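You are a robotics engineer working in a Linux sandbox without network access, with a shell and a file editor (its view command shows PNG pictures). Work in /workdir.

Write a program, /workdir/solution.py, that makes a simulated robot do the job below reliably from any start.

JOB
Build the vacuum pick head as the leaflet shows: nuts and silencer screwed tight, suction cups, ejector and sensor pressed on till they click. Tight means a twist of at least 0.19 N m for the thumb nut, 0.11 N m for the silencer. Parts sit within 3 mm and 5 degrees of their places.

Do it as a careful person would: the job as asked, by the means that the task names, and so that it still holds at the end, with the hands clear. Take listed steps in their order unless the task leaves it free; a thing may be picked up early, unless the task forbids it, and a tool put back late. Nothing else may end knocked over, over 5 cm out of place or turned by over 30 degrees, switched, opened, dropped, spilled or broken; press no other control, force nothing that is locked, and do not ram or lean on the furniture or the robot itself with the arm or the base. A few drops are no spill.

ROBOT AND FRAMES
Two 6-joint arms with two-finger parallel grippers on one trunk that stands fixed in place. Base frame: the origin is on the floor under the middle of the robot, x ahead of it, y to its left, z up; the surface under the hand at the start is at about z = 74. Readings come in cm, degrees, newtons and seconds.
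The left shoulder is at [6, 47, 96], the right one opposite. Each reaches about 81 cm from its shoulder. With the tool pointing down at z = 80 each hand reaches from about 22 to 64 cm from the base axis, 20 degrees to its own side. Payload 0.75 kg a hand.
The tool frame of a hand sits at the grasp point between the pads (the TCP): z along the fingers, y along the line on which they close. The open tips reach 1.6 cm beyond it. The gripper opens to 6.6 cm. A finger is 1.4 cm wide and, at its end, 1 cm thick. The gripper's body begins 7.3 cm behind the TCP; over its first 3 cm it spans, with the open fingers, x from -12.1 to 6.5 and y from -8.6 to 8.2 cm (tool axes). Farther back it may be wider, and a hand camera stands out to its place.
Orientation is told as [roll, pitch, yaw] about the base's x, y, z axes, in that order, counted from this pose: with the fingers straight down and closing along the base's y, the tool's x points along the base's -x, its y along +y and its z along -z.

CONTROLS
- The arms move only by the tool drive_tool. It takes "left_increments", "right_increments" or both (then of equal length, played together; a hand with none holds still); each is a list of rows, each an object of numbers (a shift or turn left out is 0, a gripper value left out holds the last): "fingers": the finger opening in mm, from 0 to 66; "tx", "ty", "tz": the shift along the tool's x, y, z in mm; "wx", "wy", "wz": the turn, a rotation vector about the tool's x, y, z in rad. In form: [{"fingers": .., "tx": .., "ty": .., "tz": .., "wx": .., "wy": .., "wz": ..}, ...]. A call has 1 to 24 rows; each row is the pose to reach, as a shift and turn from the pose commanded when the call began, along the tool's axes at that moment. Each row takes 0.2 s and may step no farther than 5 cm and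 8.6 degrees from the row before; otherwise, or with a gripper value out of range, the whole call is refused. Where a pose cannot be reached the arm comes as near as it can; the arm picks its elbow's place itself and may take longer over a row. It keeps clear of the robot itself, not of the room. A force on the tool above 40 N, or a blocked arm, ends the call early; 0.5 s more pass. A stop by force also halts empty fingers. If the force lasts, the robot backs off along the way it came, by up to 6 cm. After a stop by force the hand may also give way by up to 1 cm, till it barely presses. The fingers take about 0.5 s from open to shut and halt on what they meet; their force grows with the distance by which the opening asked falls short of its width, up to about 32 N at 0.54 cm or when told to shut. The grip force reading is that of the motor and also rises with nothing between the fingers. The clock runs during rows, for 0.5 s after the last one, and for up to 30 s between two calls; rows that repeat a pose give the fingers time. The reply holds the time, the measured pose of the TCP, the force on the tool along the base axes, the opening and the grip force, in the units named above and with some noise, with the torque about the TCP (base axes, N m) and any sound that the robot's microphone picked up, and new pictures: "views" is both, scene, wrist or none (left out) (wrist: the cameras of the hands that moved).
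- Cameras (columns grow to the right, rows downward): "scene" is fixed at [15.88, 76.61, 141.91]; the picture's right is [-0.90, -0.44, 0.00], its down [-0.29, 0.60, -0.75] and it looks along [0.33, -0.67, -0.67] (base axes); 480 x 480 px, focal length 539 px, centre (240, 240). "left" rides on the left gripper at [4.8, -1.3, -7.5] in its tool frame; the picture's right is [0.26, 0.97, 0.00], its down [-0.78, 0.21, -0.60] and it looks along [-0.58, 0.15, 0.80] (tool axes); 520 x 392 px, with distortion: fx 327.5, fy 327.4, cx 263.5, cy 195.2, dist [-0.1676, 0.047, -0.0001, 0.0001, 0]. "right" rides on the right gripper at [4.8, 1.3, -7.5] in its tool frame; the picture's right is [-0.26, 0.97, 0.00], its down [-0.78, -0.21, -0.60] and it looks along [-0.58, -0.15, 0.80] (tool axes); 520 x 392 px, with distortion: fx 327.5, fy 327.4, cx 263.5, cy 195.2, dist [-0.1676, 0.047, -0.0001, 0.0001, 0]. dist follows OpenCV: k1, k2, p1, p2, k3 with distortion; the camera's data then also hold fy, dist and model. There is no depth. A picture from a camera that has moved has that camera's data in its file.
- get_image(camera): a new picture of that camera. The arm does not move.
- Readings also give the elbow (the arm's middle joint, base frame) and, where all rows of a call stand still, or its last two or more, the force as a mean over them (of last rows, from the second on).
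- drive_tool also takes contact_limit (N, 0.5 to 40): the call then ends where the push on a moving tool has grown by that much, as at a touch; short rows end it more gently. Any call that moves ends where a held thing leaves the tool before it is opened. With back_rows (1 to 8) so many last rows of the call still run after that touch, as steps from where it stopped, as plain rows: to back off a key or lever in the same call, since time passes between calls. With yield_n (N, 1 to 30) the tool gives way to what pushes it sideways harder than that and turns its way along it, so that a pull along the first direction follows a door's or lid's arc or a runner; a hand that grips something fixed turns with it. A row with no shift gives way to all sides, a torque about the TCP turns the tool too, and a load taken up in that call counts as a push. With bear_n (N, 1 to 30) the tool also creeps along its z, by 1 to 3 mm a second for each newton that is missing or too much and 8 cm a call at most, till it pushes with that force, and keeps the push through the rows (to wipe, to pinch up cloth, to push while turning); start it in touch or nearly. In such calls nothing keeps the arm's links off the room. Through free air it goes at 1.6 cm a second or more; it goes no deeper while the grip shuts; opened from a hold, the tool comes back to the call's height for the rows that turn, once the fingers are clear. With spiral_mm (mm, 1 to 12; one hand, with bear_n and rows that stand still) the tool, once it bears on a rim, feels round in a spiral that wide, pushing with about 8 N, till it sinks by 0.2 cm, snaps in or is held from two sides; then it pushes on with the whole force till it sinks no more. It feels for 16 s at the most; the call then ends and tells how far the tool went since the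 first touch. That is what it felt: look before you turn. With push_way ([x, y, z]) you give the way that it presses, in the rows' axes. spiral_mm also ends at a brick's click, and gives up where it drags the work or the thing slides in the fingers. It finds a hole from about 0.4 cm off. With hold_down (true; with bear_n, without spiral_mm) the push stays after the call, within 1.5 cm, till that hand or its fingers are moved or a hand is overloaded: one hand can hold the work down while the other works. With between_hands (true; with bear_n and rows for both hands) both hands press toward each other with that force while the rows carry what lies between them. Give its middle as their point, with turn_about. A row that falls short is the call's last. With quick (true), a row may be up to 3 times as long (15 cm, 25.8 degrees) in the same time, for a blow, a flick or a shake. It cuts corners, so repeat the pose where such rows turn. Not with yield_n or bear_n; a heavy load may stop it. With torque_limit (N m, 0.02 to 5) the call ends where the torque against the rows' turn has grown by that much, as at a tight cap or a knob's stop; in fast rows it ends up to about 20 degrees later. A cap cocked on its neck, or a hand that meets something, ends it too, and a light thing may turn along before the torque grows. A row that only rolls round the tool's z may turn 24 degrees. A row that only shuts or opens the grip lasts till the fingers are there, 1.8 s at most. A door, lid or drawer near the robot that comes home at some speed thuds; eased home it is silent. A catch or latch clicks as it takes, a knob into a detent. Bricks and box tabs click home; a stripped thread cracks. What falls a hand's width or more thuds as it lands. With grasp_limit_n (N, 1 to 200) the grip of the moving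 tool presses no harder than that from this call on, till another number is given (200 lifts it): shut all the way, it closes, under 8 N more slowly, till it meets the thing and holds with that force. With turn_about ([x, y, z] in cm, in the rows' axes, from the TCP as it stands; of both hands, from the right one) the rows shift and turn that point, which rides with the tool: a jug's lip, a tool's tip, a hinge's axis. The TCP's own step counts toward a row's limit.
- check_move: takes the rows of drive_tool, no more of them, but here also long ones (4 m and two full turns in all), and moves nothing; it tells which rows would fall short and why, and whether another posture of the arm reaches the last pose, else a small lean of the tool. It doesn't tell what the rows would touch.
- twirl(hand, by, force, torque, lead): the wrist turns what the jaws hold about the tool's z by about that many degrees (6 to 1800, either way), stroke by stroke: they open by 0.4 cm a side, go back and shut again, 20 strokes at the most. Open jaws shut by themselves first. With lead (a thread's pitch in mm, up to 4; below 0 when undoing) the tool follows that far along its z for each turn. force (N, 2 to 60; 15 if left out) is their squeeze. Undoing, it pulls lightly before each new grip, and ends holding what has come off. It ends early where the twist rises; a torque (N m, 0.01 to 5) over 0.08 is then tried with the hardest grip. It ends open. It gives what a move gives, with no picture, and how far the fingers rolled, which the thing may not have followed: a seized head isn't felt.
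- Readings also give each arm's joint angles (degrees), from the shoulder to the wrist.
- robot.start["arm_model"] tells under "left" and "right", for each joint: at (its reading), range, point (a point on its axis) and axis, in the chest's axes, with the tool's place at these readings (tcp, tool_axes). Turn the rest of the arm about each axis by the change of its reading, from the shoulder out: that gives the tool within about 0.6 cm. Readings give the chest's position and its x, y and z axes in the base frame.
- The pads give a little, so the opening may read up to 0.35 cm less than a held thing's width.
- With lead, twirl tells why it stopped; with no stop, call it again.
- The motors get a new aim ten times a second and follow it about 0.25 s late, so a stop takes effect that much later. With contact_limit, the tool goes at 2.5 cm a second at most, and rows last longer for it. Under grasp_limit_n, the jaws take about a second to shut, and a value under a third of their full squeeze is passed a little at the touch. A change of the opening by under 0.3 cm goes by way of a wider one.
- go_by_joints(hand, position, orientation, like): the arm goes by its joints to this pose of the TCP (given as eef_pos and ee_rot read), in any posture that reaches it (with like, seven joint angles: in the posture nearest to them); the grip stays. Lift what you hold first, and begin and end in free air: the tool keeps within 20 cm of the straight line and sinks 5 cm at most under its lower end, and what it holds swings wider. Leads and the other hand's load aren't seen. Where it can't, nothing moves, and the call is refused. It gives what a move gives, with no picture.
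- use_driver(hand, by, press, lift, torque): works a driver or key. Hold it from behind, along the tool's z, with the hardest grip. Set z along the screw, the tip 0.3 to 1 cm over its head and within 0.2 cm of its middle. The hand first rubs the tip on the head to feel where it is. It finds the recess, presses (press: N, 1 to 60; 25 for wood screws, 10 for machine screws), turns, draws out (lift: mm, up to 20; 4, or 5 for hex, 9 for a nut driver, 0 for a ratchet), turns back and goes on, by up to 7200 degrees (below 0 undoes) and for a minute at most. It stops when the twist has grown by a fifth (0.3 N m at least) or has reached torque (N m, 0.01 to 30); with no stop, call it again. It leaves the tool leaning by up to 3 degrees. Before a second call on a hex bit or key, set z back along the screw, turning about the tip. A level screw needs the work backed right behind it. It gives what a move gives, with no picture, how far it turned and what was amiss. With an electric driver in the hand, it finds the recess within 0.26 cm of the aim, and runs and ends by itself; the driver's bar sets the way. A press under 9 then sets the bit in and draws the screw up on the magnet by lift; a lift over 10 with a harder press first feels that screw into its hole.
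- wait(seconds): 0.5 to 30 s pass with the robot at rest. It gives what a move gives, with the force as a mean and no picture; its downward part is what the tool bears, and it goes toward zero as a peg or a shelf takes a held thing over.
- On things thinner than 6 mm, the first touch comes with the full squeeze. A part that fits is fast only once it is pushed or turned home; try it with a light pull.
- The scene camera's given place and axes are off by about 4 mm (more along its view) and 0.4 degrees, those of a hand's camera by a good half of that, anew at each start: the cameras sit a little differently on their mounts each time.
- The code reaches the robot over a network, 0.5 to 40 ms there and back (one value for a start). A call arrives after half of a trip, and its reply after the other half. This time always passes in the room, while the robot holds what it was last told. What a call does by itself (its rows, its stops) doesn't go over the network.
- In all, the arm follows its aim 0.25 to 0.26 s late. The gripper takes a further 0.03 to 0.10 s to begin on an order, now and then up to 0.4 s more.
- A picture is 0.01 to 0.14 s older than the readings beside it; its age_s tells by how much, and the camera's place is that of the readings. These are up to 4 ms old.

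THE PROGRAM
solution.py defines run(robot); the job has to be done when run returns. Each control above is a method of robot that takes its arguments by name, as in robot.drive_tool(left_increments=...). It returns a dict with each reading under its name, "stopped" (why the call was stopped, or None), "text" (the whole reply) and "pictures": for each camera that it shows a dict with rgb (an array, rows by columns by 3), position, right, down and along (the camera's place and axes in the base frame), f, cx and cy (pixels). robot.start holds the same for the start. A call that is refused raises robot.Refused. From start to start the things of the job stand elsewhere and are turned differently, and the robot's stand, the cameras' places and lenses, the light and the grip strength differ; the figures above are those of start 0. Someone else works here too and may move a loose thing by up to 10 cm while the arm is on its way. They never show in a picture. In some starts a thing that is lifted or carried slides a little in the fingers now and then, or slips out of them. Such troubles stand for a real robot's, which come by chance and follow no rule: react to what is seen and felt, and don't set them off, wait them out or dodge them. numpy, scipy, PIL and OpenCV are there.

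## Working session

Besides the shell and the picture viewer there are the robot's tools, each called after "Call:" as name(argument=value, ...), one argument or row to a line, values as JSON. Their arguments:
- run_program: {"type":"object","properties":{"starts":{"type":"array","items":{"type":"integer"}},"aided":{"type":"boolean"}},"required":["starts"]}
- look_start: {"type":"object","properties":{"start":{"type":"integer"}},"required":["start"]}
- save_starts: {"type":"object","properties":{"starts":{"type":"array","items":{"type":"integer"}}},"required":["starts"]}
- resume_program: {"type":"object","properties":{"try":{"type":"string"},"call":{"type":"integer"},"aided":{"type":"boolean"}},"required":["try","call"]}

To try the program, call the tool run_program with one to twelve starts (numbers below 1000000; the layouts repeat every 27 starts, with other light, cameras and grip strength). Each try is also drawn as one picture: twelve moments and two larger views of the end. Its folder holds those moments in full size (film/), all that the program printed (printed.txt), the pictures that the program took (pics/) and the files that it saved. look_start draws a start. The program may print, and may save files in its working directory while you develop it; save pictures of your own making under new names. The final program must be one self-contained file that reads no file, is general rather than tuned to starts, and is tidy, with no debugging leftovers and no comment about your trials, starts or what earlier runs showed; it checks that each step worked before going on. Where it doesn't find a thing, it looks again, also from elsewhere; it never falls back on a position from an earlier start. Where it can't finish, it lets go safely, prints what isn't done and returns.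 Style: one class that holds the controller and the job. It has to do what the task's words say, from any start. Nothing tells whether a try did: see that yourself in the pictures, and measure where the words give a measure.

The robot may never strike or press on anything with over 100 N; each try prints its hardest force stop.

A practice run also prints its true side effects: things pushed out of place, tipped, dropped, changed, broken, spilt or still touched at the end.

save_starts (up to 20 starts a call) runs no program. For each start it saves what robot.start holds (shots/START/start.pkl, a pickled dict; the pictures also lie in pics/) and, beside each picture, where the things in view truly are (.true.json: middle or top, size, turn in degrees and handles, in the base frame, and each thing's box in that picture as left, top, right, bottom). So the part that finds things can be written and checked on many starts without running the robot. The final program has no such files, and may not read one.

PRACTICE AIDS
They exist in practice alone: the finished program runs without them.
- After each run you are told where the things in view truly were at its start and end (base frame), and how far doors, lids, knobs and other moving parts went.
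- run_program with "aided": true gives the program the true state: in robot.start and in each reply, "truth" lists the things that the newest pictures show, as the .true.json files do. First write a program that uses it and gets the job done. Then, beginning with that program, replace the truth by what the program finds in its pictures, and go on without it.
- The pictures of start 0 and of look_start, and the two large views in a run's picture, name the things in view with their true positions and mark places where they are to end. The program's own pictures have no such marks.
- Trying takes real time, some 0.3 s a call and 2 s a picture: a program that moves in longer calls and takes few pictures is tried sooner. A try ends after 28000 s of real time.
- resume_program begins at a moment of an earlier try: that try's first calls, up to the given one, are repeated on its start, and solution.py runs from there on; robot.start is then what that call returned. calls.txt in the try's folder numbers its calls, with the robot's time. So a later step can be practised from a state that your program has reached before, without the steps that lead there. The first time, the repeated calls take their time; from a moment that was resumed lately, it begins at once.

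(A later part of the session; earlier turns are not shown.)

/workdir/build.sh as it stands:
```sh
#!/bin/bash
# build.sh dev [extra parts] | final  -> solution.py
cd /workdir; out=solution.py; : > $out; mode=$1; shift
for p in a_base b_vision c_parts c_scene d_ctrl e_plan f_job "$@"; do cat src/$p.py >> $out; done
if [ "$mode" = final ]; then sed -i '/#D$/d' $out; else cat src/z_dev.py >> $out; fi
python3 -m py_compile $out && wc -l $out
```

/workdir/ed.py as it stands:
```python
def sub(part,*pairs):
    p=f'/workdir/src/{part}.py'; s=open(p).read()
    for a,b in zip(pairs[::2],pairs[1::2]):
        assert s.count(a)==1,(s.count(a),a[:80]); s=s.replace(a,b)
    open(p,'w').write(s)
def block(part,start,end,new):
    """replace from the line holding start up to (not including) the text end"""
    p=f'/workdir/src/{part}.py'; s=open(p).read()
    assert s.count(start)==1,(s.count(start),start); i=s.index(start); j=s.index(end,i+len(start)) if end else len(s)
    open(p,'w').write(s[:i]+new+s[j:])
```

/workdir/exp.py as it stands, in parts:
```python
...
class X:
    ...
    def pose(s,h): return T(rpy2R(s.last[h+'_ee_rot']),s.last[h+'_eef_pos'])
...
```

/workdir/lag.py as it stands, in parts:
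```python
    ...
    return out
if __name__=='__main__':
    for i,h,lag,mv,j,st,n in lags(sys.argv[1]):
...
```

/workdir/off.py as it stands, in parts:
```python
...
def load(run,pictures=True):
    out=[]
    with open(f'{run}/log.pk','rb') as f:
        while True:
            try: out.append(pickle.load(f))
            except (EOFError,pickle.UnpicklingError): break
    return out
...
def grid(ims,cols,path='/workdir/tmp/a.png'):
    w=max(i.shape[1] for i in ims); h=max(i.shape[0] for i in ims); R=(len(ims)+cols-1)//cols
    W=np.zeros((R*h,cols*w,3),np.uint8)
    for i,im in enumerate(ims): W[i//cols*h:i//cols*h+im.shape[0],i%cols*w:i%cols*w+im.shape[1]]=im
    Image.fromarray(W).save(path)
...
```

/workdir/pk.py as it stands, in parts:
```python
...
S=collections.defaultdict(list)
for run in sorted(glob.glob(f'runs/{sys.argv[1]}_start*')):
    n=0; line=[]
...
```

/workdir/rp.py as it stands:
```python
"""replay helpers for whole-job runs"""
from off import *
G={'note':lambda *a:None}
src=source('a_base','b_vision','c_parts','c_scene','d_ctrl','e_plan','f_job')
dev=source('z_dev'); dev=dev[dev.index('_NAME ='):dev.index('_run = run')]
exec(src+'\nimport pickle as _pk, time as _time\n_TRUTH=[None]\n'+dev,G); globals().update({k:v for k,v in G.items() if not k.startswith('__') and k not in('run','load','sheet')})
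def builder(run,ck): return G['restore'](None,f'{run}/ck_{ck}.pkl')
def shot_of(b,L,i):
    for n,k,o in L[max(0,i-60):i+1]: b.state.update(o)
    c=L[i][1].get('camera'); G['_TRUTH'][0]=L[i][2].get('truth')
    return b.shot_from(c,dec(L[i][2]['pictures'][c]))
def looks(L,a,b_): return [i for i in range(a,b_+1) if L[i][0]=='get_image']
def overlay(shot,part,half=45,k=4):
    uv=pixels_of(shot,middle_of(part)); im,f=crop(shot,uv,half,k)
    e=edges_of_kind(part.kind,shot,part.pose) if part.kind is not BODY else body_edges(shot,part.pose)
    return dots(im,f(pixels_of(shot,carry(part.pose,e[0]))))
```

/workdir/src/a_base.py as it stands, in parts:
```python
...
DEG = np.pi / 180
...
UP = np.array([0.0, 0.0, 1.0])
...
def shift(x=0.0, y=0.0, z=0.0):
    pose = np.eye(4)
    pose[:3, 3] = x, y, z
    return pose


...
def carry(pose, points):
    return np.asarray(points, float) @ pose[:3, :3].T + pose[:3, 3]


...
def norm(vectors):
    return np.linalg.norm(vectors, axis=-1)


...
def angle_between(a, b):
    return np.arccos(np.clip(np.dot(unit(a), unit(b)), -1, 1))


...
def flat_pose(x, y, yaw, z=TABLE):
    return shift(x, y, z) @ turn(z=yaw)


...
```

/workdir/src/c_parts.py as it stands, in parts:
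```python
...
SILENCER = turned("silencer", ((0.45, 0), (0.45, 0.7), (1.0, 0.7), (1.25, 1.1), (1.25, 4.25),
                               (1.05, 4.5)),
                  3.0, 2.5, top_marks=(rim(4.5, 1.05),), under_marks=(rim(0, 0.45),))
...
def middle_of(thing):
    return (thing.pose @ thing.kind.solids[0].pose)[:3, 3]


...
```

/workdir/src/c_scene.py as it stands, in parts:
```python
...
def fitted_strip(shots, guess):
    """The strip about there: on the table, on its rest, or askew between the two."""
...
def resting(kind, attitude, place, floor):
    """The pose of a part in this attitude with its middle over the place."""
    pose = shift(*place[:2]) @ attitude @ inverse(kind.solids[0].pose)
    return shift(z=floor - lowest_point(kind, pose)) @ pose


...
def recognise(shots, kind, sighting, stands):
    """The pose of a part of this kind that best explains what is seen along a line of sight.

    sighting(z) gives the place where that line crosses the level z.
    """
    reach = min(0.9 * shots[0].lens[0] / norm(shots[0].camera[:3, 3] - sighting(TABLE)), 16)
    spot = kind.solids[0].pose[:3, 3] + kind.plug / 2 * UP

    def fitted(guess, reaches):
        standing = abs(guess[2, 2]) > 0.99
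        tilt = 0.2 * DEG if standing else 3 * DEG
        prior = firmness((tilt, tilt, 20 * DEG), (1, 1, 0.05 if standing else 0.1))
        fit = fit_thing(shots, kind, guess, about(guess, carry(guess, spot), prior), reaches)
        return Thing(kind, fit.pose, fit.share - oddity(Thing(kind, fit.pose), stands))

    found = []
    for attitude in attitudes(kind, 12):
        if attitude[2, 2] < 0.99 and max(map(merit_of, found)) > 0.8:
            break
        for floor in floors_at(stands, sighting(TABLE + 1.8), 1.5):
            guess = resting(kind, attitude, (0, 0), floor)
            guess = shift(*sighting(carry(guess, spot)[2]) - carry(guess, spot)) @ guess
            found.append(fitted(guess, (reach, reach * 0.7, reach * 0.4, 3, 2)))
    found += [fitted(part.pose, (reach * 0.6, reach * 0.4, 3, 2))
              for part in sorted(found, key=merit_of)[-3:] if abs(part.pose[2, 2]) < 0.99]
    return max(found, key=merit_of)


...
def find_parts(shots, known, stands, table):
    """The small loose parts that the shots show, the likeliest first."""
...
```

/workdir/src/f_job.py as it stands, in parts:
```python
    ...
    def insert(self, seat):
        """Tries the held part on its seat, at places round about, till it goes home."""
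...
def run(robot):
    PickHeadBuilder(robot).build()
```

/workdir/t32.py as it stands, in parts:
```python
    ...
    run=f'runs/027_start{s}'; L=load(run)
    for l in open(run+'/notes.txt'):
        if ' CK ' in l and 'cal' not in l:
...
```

View /workdir/tmp/a.png

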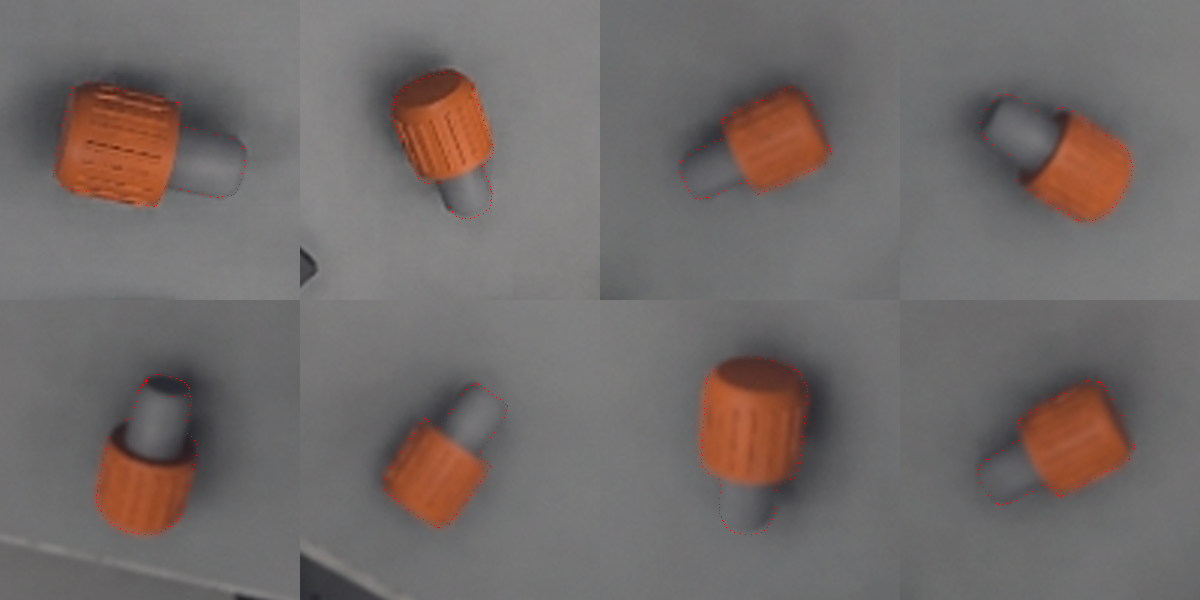

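```bash
cd /workdir && time python3 t9.py 2>&1 | cut -c1-230
```

```text
L0 5+13s tb 22,-60,64 [extra silencer [21. 52.] 0.33] 
L1 4+14s tb 21,-65,59 [strip d0.2 dz0.4 tilt19/5 dyaw-0 m0.84] 
L2 4+26s tb 27,-60,64 
L3 3+20s tb 22,-65,58 [cup d0.6 dz-0.1 tilt0/88 dyaw112 m0.70] [extra silencer [23. 45.] 0.30] 
L4 5+21s tb 22,-65,60 [stem d1.1 dz0.4 tilt0/0 dyaw84 m0.84] [extra nut [36. 33.] 0.34] 
L5 5+22s tb 21,-65,59 [extra nut [ 35. -33.] 0.31] [extra nut [ 35. -40.] 0.30] 
L6 3+23s tb 26,-65,59 [extra sensor [28. 46.] 0.33] 
L7 4+15s tb 22,-65,50 
L8 4+26s tb 22,-65,59 
L9 8+16s tb 26,-65,54 
L10 6+25s tb 19,-60,65 [strip d0.8 dz-0.3 tilt4/5 dyaw1 m0.84] [cup d0.7 dz-0.1 tilt0/0 dyaw-19 m0.96] [sensor d0.7 dz0.1 tilt0/0 dyaw2 m0.82] [extra stem [80. 57.] 0.47] 
L11 5+24s tb 21,-65,59 [strip d0.2 dz0.5 tilt18/0 dyaw-0 m0.82] [silencer d0.7 dz-0.0 tilt0/0 dyaw129 m0.44] [extra nut [42. 35.] 0.31] 
L12 6+20s tb 26,-65,54 [extra nut [ 49. -38.] 0.37] [extra silencer [26. 39.] 0.35] 
L13 8+48s tb 26,-65,54 
L14 4+16s tb 21,-56,65 [silencer d0.5 dz0.0 tilt180/0 dyaw33 m0.62] 
L15 4+25s tb 22,-55,65 [extra nut [ 44. -22.] 0.42] 
L16 3+16s tb 21,-65,59 [extra silencer [20. 41.] 0.30] 
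L17 4+14s tb 19,-65,60 
L18 4+14s tb 22,-65,54 [nut d0.2 dz0.3 tilt38/0 dyaw-24 m0.81] 
L19 4+16s tb 26,-65,50 [fitting stand d0.3 dz-0.7 tilt0/0 dyaw-179 m0.69] [extra silencer [27. 47.] 0.42] 
L20 3+12s tb 26,-65,59 [strip d0.1 dz0.4 tilt14/0 dyaw-0 m0.94] 
L21 4+24s tb 27,-65,54 
L22 6+17s tb 22,-65,60 [strip d0.8 dz0.0 tilt4/5 dyaw1 m0.61] 
L23 4+21s tb 27,-60,65 [cup d0.8 dz0.0 tilt0/0 dyaw56 m0.99] [nut d1.3 dz0.6 tilt90/0 dyaw22 m0.57] 
L24 4+21s tb 21,-55,65 [extra nut [41. 29.] 0.31] 
L26 9+15s tb 27,-56,65 [stem stand d0.7 dz-0.5 tilt0/0 dyaw-1 m0.79] [cup d0.9 dz0.2 tilt0/0 dyaw-117 m0.99] [stem d0.8 dz0.0 tilt0/0 dyaw133 m0.98] [stem d1.0 dz-0.0 tilt0/0 dyaw-94 m0.91] [stem d0.7 dz-0.1 tilt0/0 dyaw1 m0.91] [
real	5m34.714s
user	10m37.020s
sys	0m5.426s
```

```bash
cd /workdir && cat > t34.py <<'EOF'
"""replays the inspections of a batch: t34.py RUNNO [kinds]"""
from rp import *
import re
cv2.setNumThreads(1)
NM=G['_NAME']
def one(run):
    L=load(run); ck='cal'; out=[]; b=builder(run,ck); cks=[l.split()[2] for l in open(run+'/notes.txt') if ' CK ' in l]
    stands=builder(run,cks[1]).stands() if len(cks)>1 else []
    for l in open(run+'/notes.txt'):
        if ' CK ' in l: b=builder(run,l.split()[2])
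        if '] inspect' not in l: continue
        i=int(l[1:l.index(']')]); name=l.split()[2]
        if len(sys.argv)>2 and name not in sys.argv[2:]: continue
        m=np.array([float(x) for x in re.search(r'\[([^\]]*)\]',l[l.index('inspect'):]).group(1).split()])
        shots=[shot_of(b,L,j) for j in looks(L,i-10,i)[-2:]]
        T=[t for t in G['_TRUTH'][0] if t['name']==NM.get(name,name)]
        if not T: continue
        t=min(T,key=lambda t:norm(t['centre']-m))
        if norm(t['centre']-m)>3.5: continue
        if name=='strip': p=fitted_strip(shots,flat_pose(*m[:2],t['yaw']*DEG+.02))
        else:
            P=[p for p in find_parts(shots,stands[2:],stands,np.array([m-3.5,m+3.5])) if p.kind.name==name]
            if not P: out.append((run[5:],i,name,'MISS')); continue
            p=min(P,key=lambda p:norm(middle_of(p)-t['centre']))
        tilt=angle_between(p.pose[:3,2],UP)/DEG; d=middle_of(p)-t['centre']
        out.append((run[5:],i,name,d,round(tilt),t['tilt'],round(p.merit,2)))
    return out
if __name__=='__main__':
    from multiprocessing import Pool
    with Pool(2) as P: R=sum(P.map(one,sorted(glob.glob(f'runs/{sys.argv[1]}_start*')),1),[])
    import collections; M=collections.defaultdict(list)
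    for r in R:
        if len(r)==4 or abs(r[4]-r[5])>6 or abs(r[3][2])>.35 or norm(r[3][:2])>1 or r[6]<.55: print(*r)
        if len(r)>4: M[r[2]].append(r[6])
    for k in M: print(k,len(M[k]),np.percentile(M[k],[0,10,50,100]))
EOF
time python3 t34.py 027
```

```text
027_start11 422 silencer [ 0.08  0.55 -0.05] 180 0 0.41
027_start11 448 silencer [0.15 0.47 0.1 ] 180 0 0.43
027_start14 189 strip [-0.49 -0.91 -0.  ] 0 0 0.79
027_start14 215 strip [-0.41 -0.92 -0.  ] 0 0 0.82
027_start14 245 strip [-0.52 -0.88 -0.  ] 0 0 0.82
027_start14 275 strip [-0.46 -0.89 -0.  ] 0 0 0.8
027_start14 301 strip [-0.49 -0.93 -0.  ] 0 0 0.9
027_start14 331 strip [-0.48 -0.92 -0.  ] 0 0 0.84
027_start17 401 silencer [1.02 0.14 0.16] 1 0 0.82
027_start17 609 cup [0.98 0.25 0.07] 0 0 0.99
027_start23 267 strip [ 1.01  0.39 -0.  ] 0 0 0.95
027_start4 373 strip [0.69 0.75 0.04] 0 0 0.98
027_start6 756 silencer [ 0.15 -0.17  0.19] 180 0 0.42
027_start8 669 silencer [ 0.67 -0.36  0.05] 180 0 0.44
stem 52 [0.75 0.86 0.96 0.99]
strip 20 [0.76 0.8  0.89 1.  ]
nut 46 [0.78 0.83 0.9  0.96]
silencer 11 [0.41 0.42 0.85 0.95]
ejector 13 [0.7  0.71 0.81 0.96]
sensor 8 [0.59 0.71 0.85 1.  ]
cup 29 [0.79 0.97 0.99 1.  ]
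real	2m31.500s
user	4m18.292s
sys	0m4.390s
```

```bash
cd /workdir && grep -h -E "inspect silencer|(SHIFT|FETCH) silencer" runs/027_start{11,6,8}/notes.txt | tr -s ' ' | cut -c1-150; cat > t33.py <<'EOF'
from rp import *
ims=[]
for s,end in ((11,422),(11,448),(6,756),(8,669)):
    run=f'runs/027_start{s}'; L=load(run); b2=builder(run,'6')
    idx=looks(L,end-8,end)[-2:]
    shots=[shot_of(b2,L,i) for i in idx]
    T=[t for t in G['_TRUTH'][0] if t['name']=='silencer'][0]
    m=np.array(T['centre']); area=np.array([m-5,m+5])
    t=time.time(); P=[p for p in find_parts(shots,[],b2.stands(),area) if p.kind is SILENCER]
    print(end,T['centre'],T['tilt'],T['yaw'],[(middle_of(p)-m,p.pose[:3,2],round(p.merit,2)) for p in P],time.time()-t)
    ims+=[overlay(s,P[0],60,2.5) for s in shots]
grid(ims,4)
EOF
python3 t33.py
```

```text
[422] inspect silencer [ 62.15 -32.09 76.26] sil(62,-32,-0.1 m0.39)
[448] inspect silencer [ 62.35 -32.66 76.18] sil(62,-33,0.0 m0.83)
[448] FETCH silencer right cost 0.5 lean 0/0 grip [0. 0. 3.5] -> seat
[737] inspect silencer [ 69.53 -24.68 76.21] sil(69,-25,0.0 m0.80)
[737] SHIFT silencer right cost 5.9 lean 30/30 grip [-0.24 -0.06 3.43] -> [ 48. -14. 74.] 1.0
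[756] inspect silencer [ 48.02 -14.03 76.25] cup(56,-7,0.1 m0.88) sil(48,-14,-0.1 m0.79)
[756] FETCH silencer right cost 0.3 lean 0/1 grip [0. 0. 3.5] -> seat
[669] inspect silencer [ 28.17 -24.74 76.1 ] sen(28,-16,1.2 t87 m0.47) sil(29,-25,-0.1 m0.38)
[699] inspect silencer [ 28.03 -24.62 76.2 ] sil(28,-25,-0.0 m0.90) sen(28,-16,1.1 t89 m0.75)
[699] FETCH silencer right cost 0.3 lean 0/1 grip [0. 0. 3.5] -> seat
422 [62.4, -32.7, 76.2] 0 -129.0 [(array([ 0.08,  0.55, -0.05]), array([-0.,  0., -1.]), np.float64(0.41))] 0.9443600177764893
448 [62.4, -32.7, 76.2] 0 -129.0 [(array([0.15, 0.47, 0.1 ]), array([-0., -0., -1.]), np.float64(0.43))] 0.9691224098205566
756 [47.9, -13.4, 76.2] 0 -37.0 [(array([ 0.15, -0.17,  0.19]), array([ 0., -0., -1.]), np.float64(0.42))] 1.331733226776123
669 [28.0, -24.3, 76.2] 0 -89.0 [(array([ 0.67, -0.36,  0.05]), array([-0., -0., -1.]), np.float64(0.46))] 1.1480050086975098
```

View /workdir/tmp/a.png

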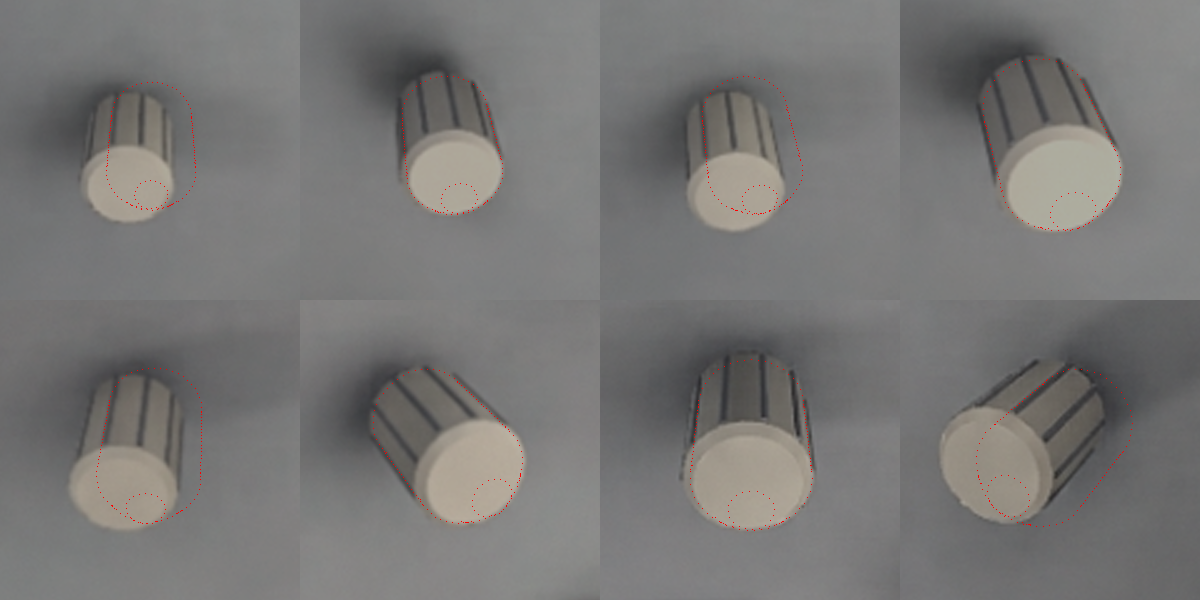

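```bash
cd /workdir && cat > tmp/e3.py <<'EOF'
import sys; sys.path.insert(0,'/workdir')
from ed import *
sub('c_scene','''            guess = resting(kind, attitude, (0, 0), floor)
            guess = shift(*sighting(carry(guess, spot)[2]) - carry(guess, spot)) @ guess
            found.append(fitted(guess, (reach, reach * 0.7, reach * 0.4, 3, 2)))
''','''            guess = resting(kind, attitude, (0, 0), floor)
            for share in (0, 0.45, 0.9) if abs(attitude[2, 2]) > 0.99 else (0,):
                seen = carry(guess, spot) + share * kind.solids[0].half[2] * UP
                found.append(fitted(shift(*sighting(seen[2]) - seen) @ guess,
                                    (reach, reach * 0.7, reach * 0.4, 3, 2)))
''','''              for part in sorted(found, key=merit_of)[-3:] if abs(part.pose[2, 2]) < 0.99]''','''              for part in sorted(found, key=merit_of)[-3:] if part.merit < 0.85]''')
EOF
python3 tmp/e3.py; python3 t33.py; python3 t34.py 027 silencer sensor ejector
```

```text
422 [62.4, -32.7, 76.2] 0 -129.0 [(array([-0.1 , -0.09, -0.  ]), array([-0., -0.,  1.]), np.float64(0.85))] 0.43125128746032715
448 [62.4, -32.7, 76.2] 0 -129.0 [(array([-0.12, -0.06,  0.06]), array([ 0., -0.,  1.]), np.float64(0.86))] 0.5254566669464111
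756 [47.9, -13.4, 76.2] 0 -37.0 [(array([-0.18, -0.53,  0.02]), array([-0.01, -0.01,  1.  ]), np.float64(0.89))] 0.4384596347808838
669 [28.0, -24.3, 76.2] 0 -89.0 [(array([ 0.09, -0.4 ,  0.06]), array([-0.01,  0.  ,  1.  ]), np.float64(0.94))] 0.5209276676177979
027_start17 401 silencer [1.02 0.14 0.16] 1 0 0.82
silencer 11 [0.82 0.85 0.87 0.95]
ejector 13 [0.7  0.71 0.81 0.97]
sensor 8 [0.59 0.71 0.85 1.  ]
```

```bash
cd /workdir && ./build.sh dev
```

```text
2447 solution.py
```

Call:
run_program(
  starts=[2,4,11,12,20,23,25,1,3,7],
  aided=true,
)

```text
start 2: the program ran to its end; ended at 1359 s after 863 calls; force stops 0; side effects: none; picture: runs/028_start2/film.png
truly, at the start (base frame, cm): pick head body middle [53.0, -2.2, 76.4], turned -9.0 degrees; brass stem middle [65.9, 24.4, 76.6], turned -149.0 degrees; brass stem middle [48.2, 48.5, 76.6], turned 15.0 degrees; brass stem middle [48.1, 10.2, 76.6], turned 0.0 degrees; brass stem middle [51.8, 15.3, 76.6], turned 55.0 degrees; retaining strip middle [59.3, -29.1, 75.6], turned -86.0 degrees; thumb nut middle [66.7, -25.0, 74.7], turned -60.0 degrees; thumb nut middle [44.1, -34.6, 74.7], turned 117.0 degrees; silencer middle [46.2, -18.2, 76.8], turned 143.0 degrees; ejector cartridge middle [34.1, 9.5, 75.6], turned 125.0 degrees; vacuum sensor middle [32.2, -24.8, 75.6], turned 104.0 degrees; suction cup middle [40.2, 42.2, 74.9], turned 1.0 degrees; suction cup middle [71.3, 24.5, 74.9], turned -163.0 degrees; suction cup middle [43.3, 10.1, 74.9], turned -149.0 degrees; suction cup middle [31.9, 32.3, 74.9], turned -69.0 degrees; fitting stand middle [47.2, -21.7, 75.0], turned -100.0 degrees
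truly, at the end (base frame, cm): pick head body middle [39.9, 5.5, 76.4], turned -57.0 degrees; brass stem middle [41.6, -2.4, 78.0], turned 166.0 degrees; brass stem middle [38.9, 1.8, 78.0], turned -46.0 degrees; brass stem middle [33.5, 10.2, 78.0], turned -16.0 degrees; brass stem middle [36.2, 6.0, 78.0], turned 21.0 degrees; retaining strip middle [37.6, 3.9, 77.3], turned -57.0 degrees; thumb nut middle [44.2, -6.5, 78.4], turned 140.0 degrees; thumb nut middle [30.8, 14.3, 78.4], turned 108.0 degrees; silencer middle [42.6, 7.2, 78.0], turned -164.0 degrees; ejector cartridge middle [39.7, 11.8, 76.6], turned 127.0 degrees; vacuum sensor middle [45.6, 2.6, 77.2], turned -57.0 degrees; suction cup middle [33.5, 10.2, 81.0], turned -46.0 degrees; suction cup middle [41.6, -2.4, 81.0], turned -53.0 degrees; suction cup middle [36.2, 6.0, 81.0], turned -179.0 degrees; suction cup middle [38.9, 1.8, 81.0], turned -172.0 degrees; stem stand middle [50.5, 32.0, 74.9], turned -90.0 degrees
The pick head is built.

start 4: the program ran to its end; ended at 1119 s after 713 calls; force stops 0; side effects: none; picture: runs/028_start4/film.png
truly, at the start (base frame, cm): pick head body middle [48.3, -10.6, 76.4], turned 180.0 degrees; brass stem middle [45.1, 4.0, 76.6], turned 104.0 degrees; brass stem middle [48.4, 10.0, 76.6], turned 54.0 degrees; brass stem middle [47.0, 15.4, 76.6], turned 161.0 degrees; retaining strip middle [58.9, -36.0, 75.6], turned -87.0 degrees; thumb nut middle [52.1, -22.1, 74.7], turned -38.0 degrees; thumb nut middle [28.2, -17.9, 74.7], turned -74.0 degrees; silencer middle [26.8, -29.1, 76.2], turned -156.0 degrees; ejector cartridge middle [41.9, -0.5, 75.6], turned 161.0 degrees; vacuum sensor middle [50.9, -39.7,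 75.6], turned 45.0 degrees; suction cup middle [48.5, 30.0, 74.9], turned -133.0 degrees; suction cup middle [44.0, 26.6, 75.1], turned -127.0 degrees; suction cup middle [56.2, 4.5, 74.9], turned 39.0 degrees; suction cup middle [36.3, -0.3, 74.9], turned 54.0 degrees; fitting stand middle [40.5, -32.0, 75.0], turned -90.0 degrees; stem stand middle [34.0, 24.7, 74.9], turned -126.0 degrees
truly, at the end (base frame, cm): pick head body middle [38.7, -13.3, 76.4], turned 156.0 degrees; brass stem middle [46.7, -13.7, 78.0], turned 77.0 degrees; brass stem middle [33.0, -7.6, 78.0], turned 177.0 degrees; brass stem middle [42.2, -11.7, 78.0], turned 76.0 degrees; brass stem middle [37.6, -9.7, 78.0], turned 112.0 degrees; retaining strip middle [39.8, -10.7, 77.3], turned 156.0 degrees; thumb nut middle [51.2, -15.7, 78.4], turned -58.0 degrees; thumb nut middle [28.5, -5.6, 78.4], turned 139.0 degrees; silencer middle [37.4, -16.2, 78.0], turned -163.0 degrees; ejector cartridge middle [42.4, -18.5, 76.6], turned 3.0 degrees; vacuum sensor middle [32.4, -14.0, 77.2], turned 156.0 degrees; suction cup middle [42.2, -11.7, 81.0], turned -51.0 degrees; suction cup middle [33.0, -7.6, 81.0], turned 150.0 degrees; suction cup middle [37.6, -9.7, 81.0], turned 26.0 degrees; suction cup middle [46.7, -13.7, 81.0], turned 31.0 degrees; fitting stand middle [40.5, -32.0, 75.0], turned -90.0 degrees
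The pick head is built.

start 11: the program ran to its end; ended at 984 s after 630 calls; force stops 0; side effects: none; picture: runs/028_start11/film.png
truly, at the start (base frame, cm): pick head body middle [37.9, -7.0, 76.4], turned -91.0 degrees; brass stem middle [55.4, -5.5, 76.6], turned 28.0 degrees; brass stem middle [58.7, 26.1, 76.6], turned -170.0 degrees; brass stem middle [46.7, 11.8, 76.6], turned -175.0 degrees; brass stem middle [26.1, 29.5, 76.6], turned 153.0 degrees; retaining strip middle [28.3, -38.9, 74.4], turned -82.0 degrees; thumb nut middle [49.6, 5.2, 74.7], turned 159.0 degrees; thumb nut middle [59.2, -23.4, 74.7], turned 52.0 degrees; silencer middle [62.4, -32.7, 76.2], turned -129.0 degrees; ejector cartridge middle [35.5, -44.7, 75.6], turned 156.0 degrees; vacuum sensor middle [51.9, -25.3, 75.6], turned 92.0 degrees; suction cup middle [48.2, 39.6, 74.9], turned -14.0 degrees; suction cup middle [50.6, 33.6, 75.5], turned -5.0 degrees; suction cup middle [55.8, 19.3, 74.9], turned -102.0 degrees; suction cup middle [31.1, 11.9, 74.9], turned -128.0 degrees; stem stand middle [45.5, 27.0, 74.9], turned -90.0 degrees
truly, at the end (base frame, cm): pick head body middle [36.4, -7.1, 76.4], turned -93.0 degrees; brass stem middle [33.5, -9.5, 78.0], turned 40.0 degrees; brass stem middle [33.9, 0.4, 78.0], turned 142.0 degrees; brass stem middle [33.3, -14.5, 78.0], turned 108.0 degrees; brass stem middle [33.7, -4.5, 78.0], turned -132.0 degrees; retaining strip middle [33.6, -7.0, 77.3], turned -93.0 degrees; thumb nut middle [34.2, 5.4, 78.4], turned 120.0 degrees; thumb nut middle [33.0, -19.4, 78.4], turned -69.0 degrees; silencer middle [39.7, -7.3, 78.0], turned -96.0 degrees; ejector cartridge middle [39.9, -1.8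, 76.6], turned -146.0 degrees; vacuum sensor middle [39.4, -12.8, 77.2], turned 87.0 degrees; suction cup middle [33.7, -4.5, 81.0], turned -62.0 degrees; suction cup middle [33.3, -14.5, 81.0], turned 128.0 degrees; suction cup middle [33.9, 0.4, 81.0], turned -135.0 degrees; suction cup middle [33.5, -9.5, 81.0], turned -176.0 degrees; stem stand middle [45.5, 27.0, 74.9], turned -90.0 degrees
The pick head is built.

start 12: the program ran to its end; ended at 1095 s after 705 calls; force stops 0; side effects: none; picture: runs/028_start12/film.png
truly, at the start (base frame, cm): pick head body middle [43.6, -10.0, 76.4], turned 176.0 degrees; brass stem middle [33.4, 18.8, 76.6], turned 36.0 degrees; brass stem middle [56.8, 6.6, 76.6], turned -11.0 degrees; brass stem middle [42.8, 2.5, 76.6], turned 161.0 degrees; brass stem middle [51.2, 37.1, 76.6], turned 94.0 degrees; retaining strip middle [62.8, -41.9, 75.0], turned -97.0 degrees; thumb nut middle [35.1, -34.8, 74.7], turned 31.0 degrees; thumb nut middle [32.0, -29.3, 74.7], turned -47.0 degrees; silencer middle [46.1, -43.9, 76.8], turned 55.0 degrees; ejector cartridge middle [60.1, -22.9, 75.6], turned 150.0 degrees; vacuum sensor middle [39.8, -24.3, 75.6], turned 169.0 degrees; suction cup middle [34.7, 27.2, 74.9], turned 176.0 degrees; suction cup middle [64.6, 33.0, 74.9], turned -50.0 degrees; suction cup middle [67.7, 25.8, 74.9], turned 144.0 degrees; suction cup middle [60.9, 12.0, 74.9], turned -160.0 degrees; fitting stand middle [46.9, -37.6, 75.0], turned -84.0 degrees
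truly, at the end (base frame, cm): pick head body middle [41.7, -11.3, 76.4], turned 143.0 degrees; brass stem middle [41.4, -7.5, 78.0], turned -29.0 degrees; brass stem middle [45.3, -10.5, 78.0], turned -33.0 degrees; brass stem middle [49.3, -13.6, 78.0], turned 138.0 degrees; brass stem middle [37.4, -4.5, 78.0], turned 58.0 degrees; retaining strip middle [43.3, -9.0, 77.3], turned 142.0 degrees; thumb nut middle [53.3, -16.5, 78.4], turned 14.0 degrees; thumb nut middle [33.5, -1.5, 78.4], turned -73.0 degrees; silencer middle [39.7, -13.9, 78.0], turned 108.0 degrees; ejector cartridge middle [44.0, -17.2, 76.7], turned 159.0 degrees; vacuum sensor middle [35.3, -10.6, 77.2], turned 143.0 degrees; suction cup middle [49.3, -13.6, 81.0], turned 3.0 degrees; suction cup middle [37.4, -4.5, 81.0], turned -88.0 degrees; suction cup middle [41.4, -7.5, 81.0], turned 106.0 degrees; suction cup middle [45.3, -10.5, 81.0], turned 148.0 degrees; stem stand middle [50.5, 22.0, 74.9], turned -90.0 degrees
The pick head is built.

start 20: the program ran to its end; ended at 1193 s after 768 calls; force stops 0; side effects: none; picture: runs/028_start20/film.png
truly, at the start (base frame, cm): pick head body middle [47.4, -6.3, 76.4], turned 95.0 degrees; brass stem middle [37.3, 24.5, 76.6], turned -70.0 degrees; brass stem middle [58.9, 2.0, 76.6], turned -167.0 degrees; brass stem middle [63.1, 17.3, 76.6], turned 16.0 degrees; brass stem middle [60.4, 31.1, 74.8], turned -117.0 degrees; retaining strip middle [32.9, -19.4, 74.4], turned -84.0 degrees; thumb nut middle [42.7, -40.2, 75.3], turned -69.0 degrees; thumb nut middle [59.9, -22.8, 74.7], turned -161.0 degrees; silencer middle [42.0, -26.5, 76.8], turned -163.0 degrees; ejector cartridge middle [61.7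, -5.0, 75.6], turned 81.0 degrees; vacuum sensor middle [49.8, -47.9, 75.6], turned 79.0 degrees; suction cup middle [36.1, 16.7, 74.9], turned 127.0 degrees; suction cup middle [57.5, 43.0, 74.9], turned 160.0 degrees; suction cup middle [52.8, 13.0, 74.9], turned 51.0 degrees; suction cup middle [39.2, 33.7, 74.9], turned 27.0 degrees; fitting stand middle [45.5, -32.0, 75.0], turned -90.0 degrees
truly, at the end (base frame, cm): pick head body middle [44.9, -4.1, 76.4], turned 95.0 degrees; brass stem middle [47.5, -1.4, 78.0], turned -35.0 degrees; brass stem middle [48.5, -11.3, 78.0], turned -159.0 degrees; brass stem middle [48.0, -6.3, 78.0], turned -1.0 degrees; brass stem middle [47.1, 3.6, 78.0], turned 10.0 degrees; retaining strip middle [47.8, -3.8, 77.3], turned -85.0 degrees; thumb nut middle [48.9, -16.2, 78.4], turned -60.0 degrees; thumb nut middle [46.6, 8.5, 78.4], turned -116.0 degrees; silencer middle [41.7, -4.4, 78.0], turned -139.0 degrees; ejector cartridge middle [42.2, -9.9, 76.6], turned 131.0 degrees; vacuum sensor middle [41.1, 1.0, 77.2], turned 96.0 degrees; suction cup middle [48.5, -11.3, 81.0], turned 179.0 degrees; suction cup middle [47.1, 3.6, 81.0], turned 120.0 degrees; suction cup middle [47.5, -1.4, 81.0], turned 27.0 degrees; suction cup middle [48.0, -6.3, 81.0], turned 167.0 degrees; fitting stand middle [45.5, -32.0, 75.0], turned -90.0 degrees
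The pick head is built.

start 23: the program ran to its end; ended at 1223 s after 752 calls; force stops 0; side effects: none; picture: runs/028_start23/film.png
truly, at the start (base frame, cm): pick head body middle [42.1, 1.7, 76.4], turned -137.0 degrees; brass stem middle [67.0, 34.7, 76.6], turned -138.0 degrees; brass stem middle [46.3, 30.8, 77.2], turned -174.0 degrees; brass stem middle [41.8, 26.6, 76.6], turned -21.0 degrees; brass stem middle [63.1, 8.7, 76.6], turned 55.0 degrees; retaining strip middle [65.5, -30.5, 75.2], turned 26.0 degrees; thumb nut middle [39.0, -17.3, 74.7], turned -80.0 degrees; thumb nut middle [65.2, -9.4, 74.7], turned -125.0 degrees; silencer middle [44.9, -15.8, 76.2], turned 2.0 degrees; ejector cartridge middle [65.0, -14.7, 75.6], turned -4.0 degrees; vacuum sensor middle [42.5, -28.7, 76.2], turned -166.0 degrees; suction cup middle [60.7, 18.7, 74.9], turned -142.0 degrees; suction cup middle [40.7, 19.9, 74.9], turned -52.0 degrees; suction cup middle [36.8, 41.6, 74.9], turned -56.0 degrees; fitting stand middle [43.8, -31.8, 75.0], turned -102.0 degrees; strip rest middle [58.5, -29.5, 74.6], turned -90.0 degrees
truly, at the end (base frame, cm): pick head body middle [40.6, -3.0, 76.4], turned -129.0 degrees; brass stem middle [36.8, -3.3, 78.0], turned -177.0 degrees; brass stem middle [39.9, 0.7, 78.0], turned 147.0 degrees; brass stem middle [43.0, 4.6, 78.0], turned -28.0 degrees; brass stem middle [33.7, -7.2, 78.0], turned 43.0 degrees; retaining strip middle [38.4, -1.4, 77.3], turned 51.0 degrees; thumb nut middle [46.1, 8.4, 78.4], turned -66.0 degrees; thumb nut middle [30.6, -11.0, 78.4], turned 32.0 degrees; silencer middle [43.1, -5.1, 78.0], turned 29.0 degrees; ejector cartridge middle [46.5, -0.8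, 76.6], turned 3.0 degrees; vacuum sensor middle [39.7, -9.4, 77.2], turned -128.0 degrees; suction cup middle [33.7, -7.2, 81.0], turned -154.0 degrees; suction cup middle [43.0, 4.6, 81.0], turned -50.0 degrees; suction cup middle [36.8, -3.3, 81.0], turned -169.0 degrees; suction cup middle [39.9, 0.7, 81.0], turned 177.0 degrees; fitting stand middle [43.8, -31.8, 75.0], turned -102.0 degrees
The pick head is built.

start 25: the program ran to its end; ended at 1179 s after 717 calls; force stops 0; side effects: none; picture: runs/028_start25/film.png
truly, at the start (base frame, cm): pick head body middle [40.8, 7.3, 76.4], turned 4.0 degrees; brass stem middle [64.0, 26.7, 76.6], turned 121.0 degrees; brass stem middle [43.0, 36.9, 77.2], turned -35.0 degrees; brass stem middle [38.6, 41.4, 76.6], turned 151.0 degrees; brass stem middle [30.6, 23.8, 76.6], turned -179.0 degrees; retaining strip middle [53.9, -41.6, 75.6], turned 80.0 degrees; thumb nut middle [39.9, -24.4, 75.3], turned -43.0 degrees; thumb nut middle [27.5, -21.5, 74.7], turned 65.0 degrees; silencer middle [62.9, -29.0, 76.2], turned 120.0 degrees; ejector cartridge middle [43.0, -9.1, 75.6], turned 103.0 degrees; vacuum sensor middle [45.0, -14.4, 75.6], turned -29.0 degrees; suction cup middle [36.7, 21.3, 74.9], turned -120.0 degrees; suction cup middle [48.7, 44.5, 74.9], turned 113.0 degrees; suction cup middle [57.7, 21.5, 74.9], turned -69.0 degrees; suction cup middle [49.1, -4.8, 74.9], turned -17.0 degrees; fitting stand middle [41.0, -32.5, 75.0], turned -88.0 degrees
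truly, at the end (base frame, cm): pick head body middle [38.5, 2.6, 76.4], turned 46.0 degrees; brass stem middle [42.3, 2.4, 78.0], turned 91.0 degrees; brass stem middle [45.8, 6.0, 78.0], turned -65.0 degrees; brass stem middle [35.3, -4.7, 78.0], turned 61.0 degrees; brass stem middle [38.8, -1.1, 78.0], turned 135.0 degrees; retaining strip middle [40.6, 0.6, 77.3], turned 46.0 degrees; thumb nut middle [49.2, 9.5, 78.4], turned -124.0 degrees; thumb nut middle [31.9, -8.2, 78.4], turned 57.0 degrees; silencer middle [32.8, 27.6, 76.3], turned 144.0 degrees; ejector cartridge middle [43.0, -9.1, 75.6], turned 103.0 degrees; suction cup middle [36.7, 21.3, 74.9], turned -120.0 degrees; suction cup middle [48.7, 44.5, 74.9], turned 113.0 degrees; suction cup middle [57.7, 21.5, 74.9], turned -69.0 degrees; suction cup middle [49.1, -4.8, 74.9], turned -17.0 degrees; stem stand middle [46.6, 28.5, 74.9], turned -90.0 degrees; fitting stand middle [41.0, -32.5, 75.0], turned -88.0 degrees
Stopped: a step failed again and again (no silencer is to be seen)
Not done: silencer, ejector, sensor, cup, cup, cup, cup

start 1: the program ran to its end; ended at 1403 s after 855 calls; force stops 1, the hardest at 52 N; side effects: none; picture: runs/028_start1/film.png
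truly, at the start (base frame, cm): pick head body middle [38.5, -9.0, 76.4], turned -176.0 degrees; brass stem middle [57.2, 21.0, 76.6], turned -13.0 degrees; brass stem middle [56.2, 25.5, 76.6], turned 174.0 degrees; brass stem middle [59.9, 31.3, 76.6], turned -89.0 degrees; brass stem middle [46.7, 3.2, 76.6], turned 132.0 degrees; retaining strip middle [58.0, -44.2, 75.4], turned -85.0 degrees; thumb nut middle [59.0, -3.3, 74.7], turned 57.0 degrees; thumb nut middle [31.4, -40.9, 74.7], turned -163.0 degrees; silencer middle [55.8, -18.8, 76.2], turned 67.0 degrees; ejector cartridge middle [29.8, -32.6, 75.6], turned -3.0 degrees; vacuum sensor middle [35.8, -25.1, 76.2], turned -65.0 degrees; suction cup middle [42.2, 11.3, 74.9], turned -167.0 degrees; suction cup middle [34.4, 1.0, 74.9], turned 3.0 degrees; suction cup middle [51.4, 10.9, 74.9], turned 21.0 degrees; suction cup middle [54.8, 5.2, 74.9], turned -134.0 degrees; fitting stand middle [40.1, -32.4, 75.0], turned -90.0 degrees
truly, at the end (base frame, cm): pick head body middle [36.8, -14.3, 76.4], turned -177.0 degrees; brass stem middle [39.2, -11.3, 78.0], turned -71.0 degrees; brass stem middle [34.2, -11.6, 78.0], turned 102.0 degrees; brass stem middle [29.2, -11.8, 78.0], turned -144.0 degrees; brass stem middle [44.2, -11.0, 78.0], turned 134.0 degrees; retaining strip middle [36.6, -11.5, 77.3], turned 3.0 degrees; thumb nut middle [24.3, -12.1, 78.4], turned 135.0 degrees; thumb nut middle [49.1, -10.8, 78.4], turned -154.0 degrees; silencer middle [37.0, -17.5, 78.0], turned 88.0 degrees; ejector cartridge middle [42.5, -17.3, 76.7], turned 15.0 degrees; vacuum sensor middle [31.5, -17.8, 77.2], turned 3.0 degrees; suction cup middle [39.2, -11.3, 81.0], turned 59.0 degrees; suction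 cup middle [44.2, -11.0, 81.0], turned -8.0 degrees; suction cup middle [29.2, -11.8, 81.0], turned -20.0 degrees; suction cup middle [34.2, -11.6, 81.0], turned -161.0 degrees; fitting stand middle [40.1, -32.4, 75.0], turned -90.0 degrees
The pick head is built.

start 3: the program ran to its end; ended at 1363 s after 806 calls; force stops 0; side effects: none; picture: runs/028_start3/film.png
truly, at the start (base frame, cm): pick head body middle [41.8, -7.2, 76.4], turned 88.0 degrees; brass stem middle [46.3, 13.5, 76.6], turned -130.0 degrees; brass stem middle [54.2, 30.7, 76.6], turned 174.0 degrees; brass stem middle [29.4, 5.0, 76.6], turned 62.0 degrees; brass stem middle [33.5, 13.8, 76.6], turned 50.0 degrees; retaining strip middle [29.2, -33.2, 74.4], turned -101.0 degrees; thumb nut middle [53.3, 4.7, 74.7], turned -129.0 degrees; thumb nut middle [43.3, -28.6, 75.3], turned -114.0 degrees; silencer middle [27.4, -11.4, 76.2], turned -124.0 degrees; ejector cartridge middle [56.4, -6.4, 75.6], turned -134.0 degrees; vacuum sensor middle [71.5, -22.8, 75.6], turned 133.0 degrees; suction cup middle [53.9, 0.0, 74.9], turned 7.0 degrees; suction cup middle [58.5, 11.0, 74.9], turned 144.0 degrees; suction cup middle [49.5, 27.3, 75.0], turned 74.0 degrees; suction cup middle [48.9, 20.5, 75.1], turned -112.0 degrees; fitting stand middle [40.5, -32.0, 75.0], turned -90.0 degrees
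truly, at the end (base frame, cm): pick head body middle [41.0, -7.7, 76.4], turned 89.0 degrees; brass stem middle [43.8, -5.3, 78.0], turned -170.0 degrees; brass stem middle [44.0, -0.2, 78.0], turned 144.0 degrees; brass stem middle [43.7, -15.3, 78.0], turned 46.0 degrees; brass stem middle [43.7, -10.3, 78.0], turned 59.0 degrees; retaining strip middle [43.9, -7.8, 77.3], turned 89.0 degrees; thumb nut middle [44.1, 4.6, 78.4], turned 59.0 degrees; thumb nut middle [43.5, -20.1, 78.4], turned -168.0 degrees; silencer middle [37.7, -7.6, 78.0], turned -125.0 degrees; ejector cartridge middle [37.6, -13.1, 76.6], turned 91.0 degrees; vacuum sensor middle [37.9, -2.1, 77.2], turned 89.0 degrees; suction cup middle [43.7, -15.3, 81.0], turned -130.0 degrees; suction cup middle [43.7, -10.3, 81.0], turned 142.0 degrees; suction cup middle [44.0, -0.2, 81.0], turned 67.0 degrees; suction cup middle [43.8, -5.3, 81.0], turned 161.0 degrees; fitting stand middle [40.5, -32.0, 75.0], turned -90.0 degrees
The pick head is built.

start 7: the program ran to its end; ended at 1199 s after 723 calls; force stops 0; side effects: none; picture: runs/028_start7/film.png
truly, at the start (base frame, cm): pick head body middle [38.6, -14.0, 76.4], turned -136.0 degrees; brass stem middle [56.0, 21.2, 76.6], turned -173.0 degrees; brass stem middle [56.3, -3.8, 76.6], turned -154.0 degrees; brass stem middle [57.9, 33.8, 76.6], turned -14.0 degrees; brass stem middle [41.0, 34.9, 76.6], turned -21.0 degrees; retaining strip middle [54.6, -53.3, 75.6], turned 77.0 degrees; thumb nut middle [39.9, -30.9, 74.7], turned -89.0 degrees; thumb nut middle [37.8, -53.1, 74.7], turned 69.0 degrees; silencer middle [58.3, -25.8, 76.2], turned 94.0 degrees; ejector cartridge middle [57.9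, -8.6, 75.6], turned 27.0 degrees; vacuum sensor middle [61.7, -32.5, 75.6], turned -121.0 degrees; suction cup middle [62.4, 9.0, 74.9], turned -106.0 degrees; suction cup middle [57.5, 10.2, 74.9], turned 8.0 degrees; suction cup middle [60.9, -1.3, 74.9], turned 146.0 degrees; suction cup middle [61.0, 4.0, 74.9], turned 138.0 degrees; stem stand middle [45.5, 17.0, 74.9], turned -90.0 degrees
truly, at the end (base frame, cm): pick head body middle [36.0, -15.8, 76.4], turned -135.0 degrees; brass stem middle [35.8, -12.0, 78.0], turned 147.0 degrees; brass stem middle [32.3, -15.6, 78.0], turned 11.0 degrees; brass stem middle [28.8, -19.1, 78.0], turned 146.0 degrees; brass stem middle [39.4, -8.5, 78.0], turned -124.0 degrees; retaining strip middle [34.1, -13.9, 77.3], turned 45.0 degrees; thumb nut middle [42.8, -5.0, 78.4], turned -120.0 degrees; thumb nut middle [25.3, -22.6, 78.4], turned -90.0 degrees; silencer middle [38.3, -18.1, 78.0], turned 117.0 degrees; ejector cartridge middle [42.2, -14.2, 76.6], turned -169.0 degrees; vacuum sensor middle [34.5, -22.0, 77.2], turned -135.0 degrees; suction cup middle [35.8, -12.0, 81.0], turned -148.0 degrees; suction cup middle [39.4, -8.5, 81.0], turned -23.0 degrees; suction cup middle [28.8, -19.1, 81.0], turned 72.0 degrees; suction cup middle [32.3, -15.6, 81.0], turned 94.0 degrees; fitting stand middle [40.5, -42.0, 75.0], turned -90.0 degrees
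The pick head is built.
```

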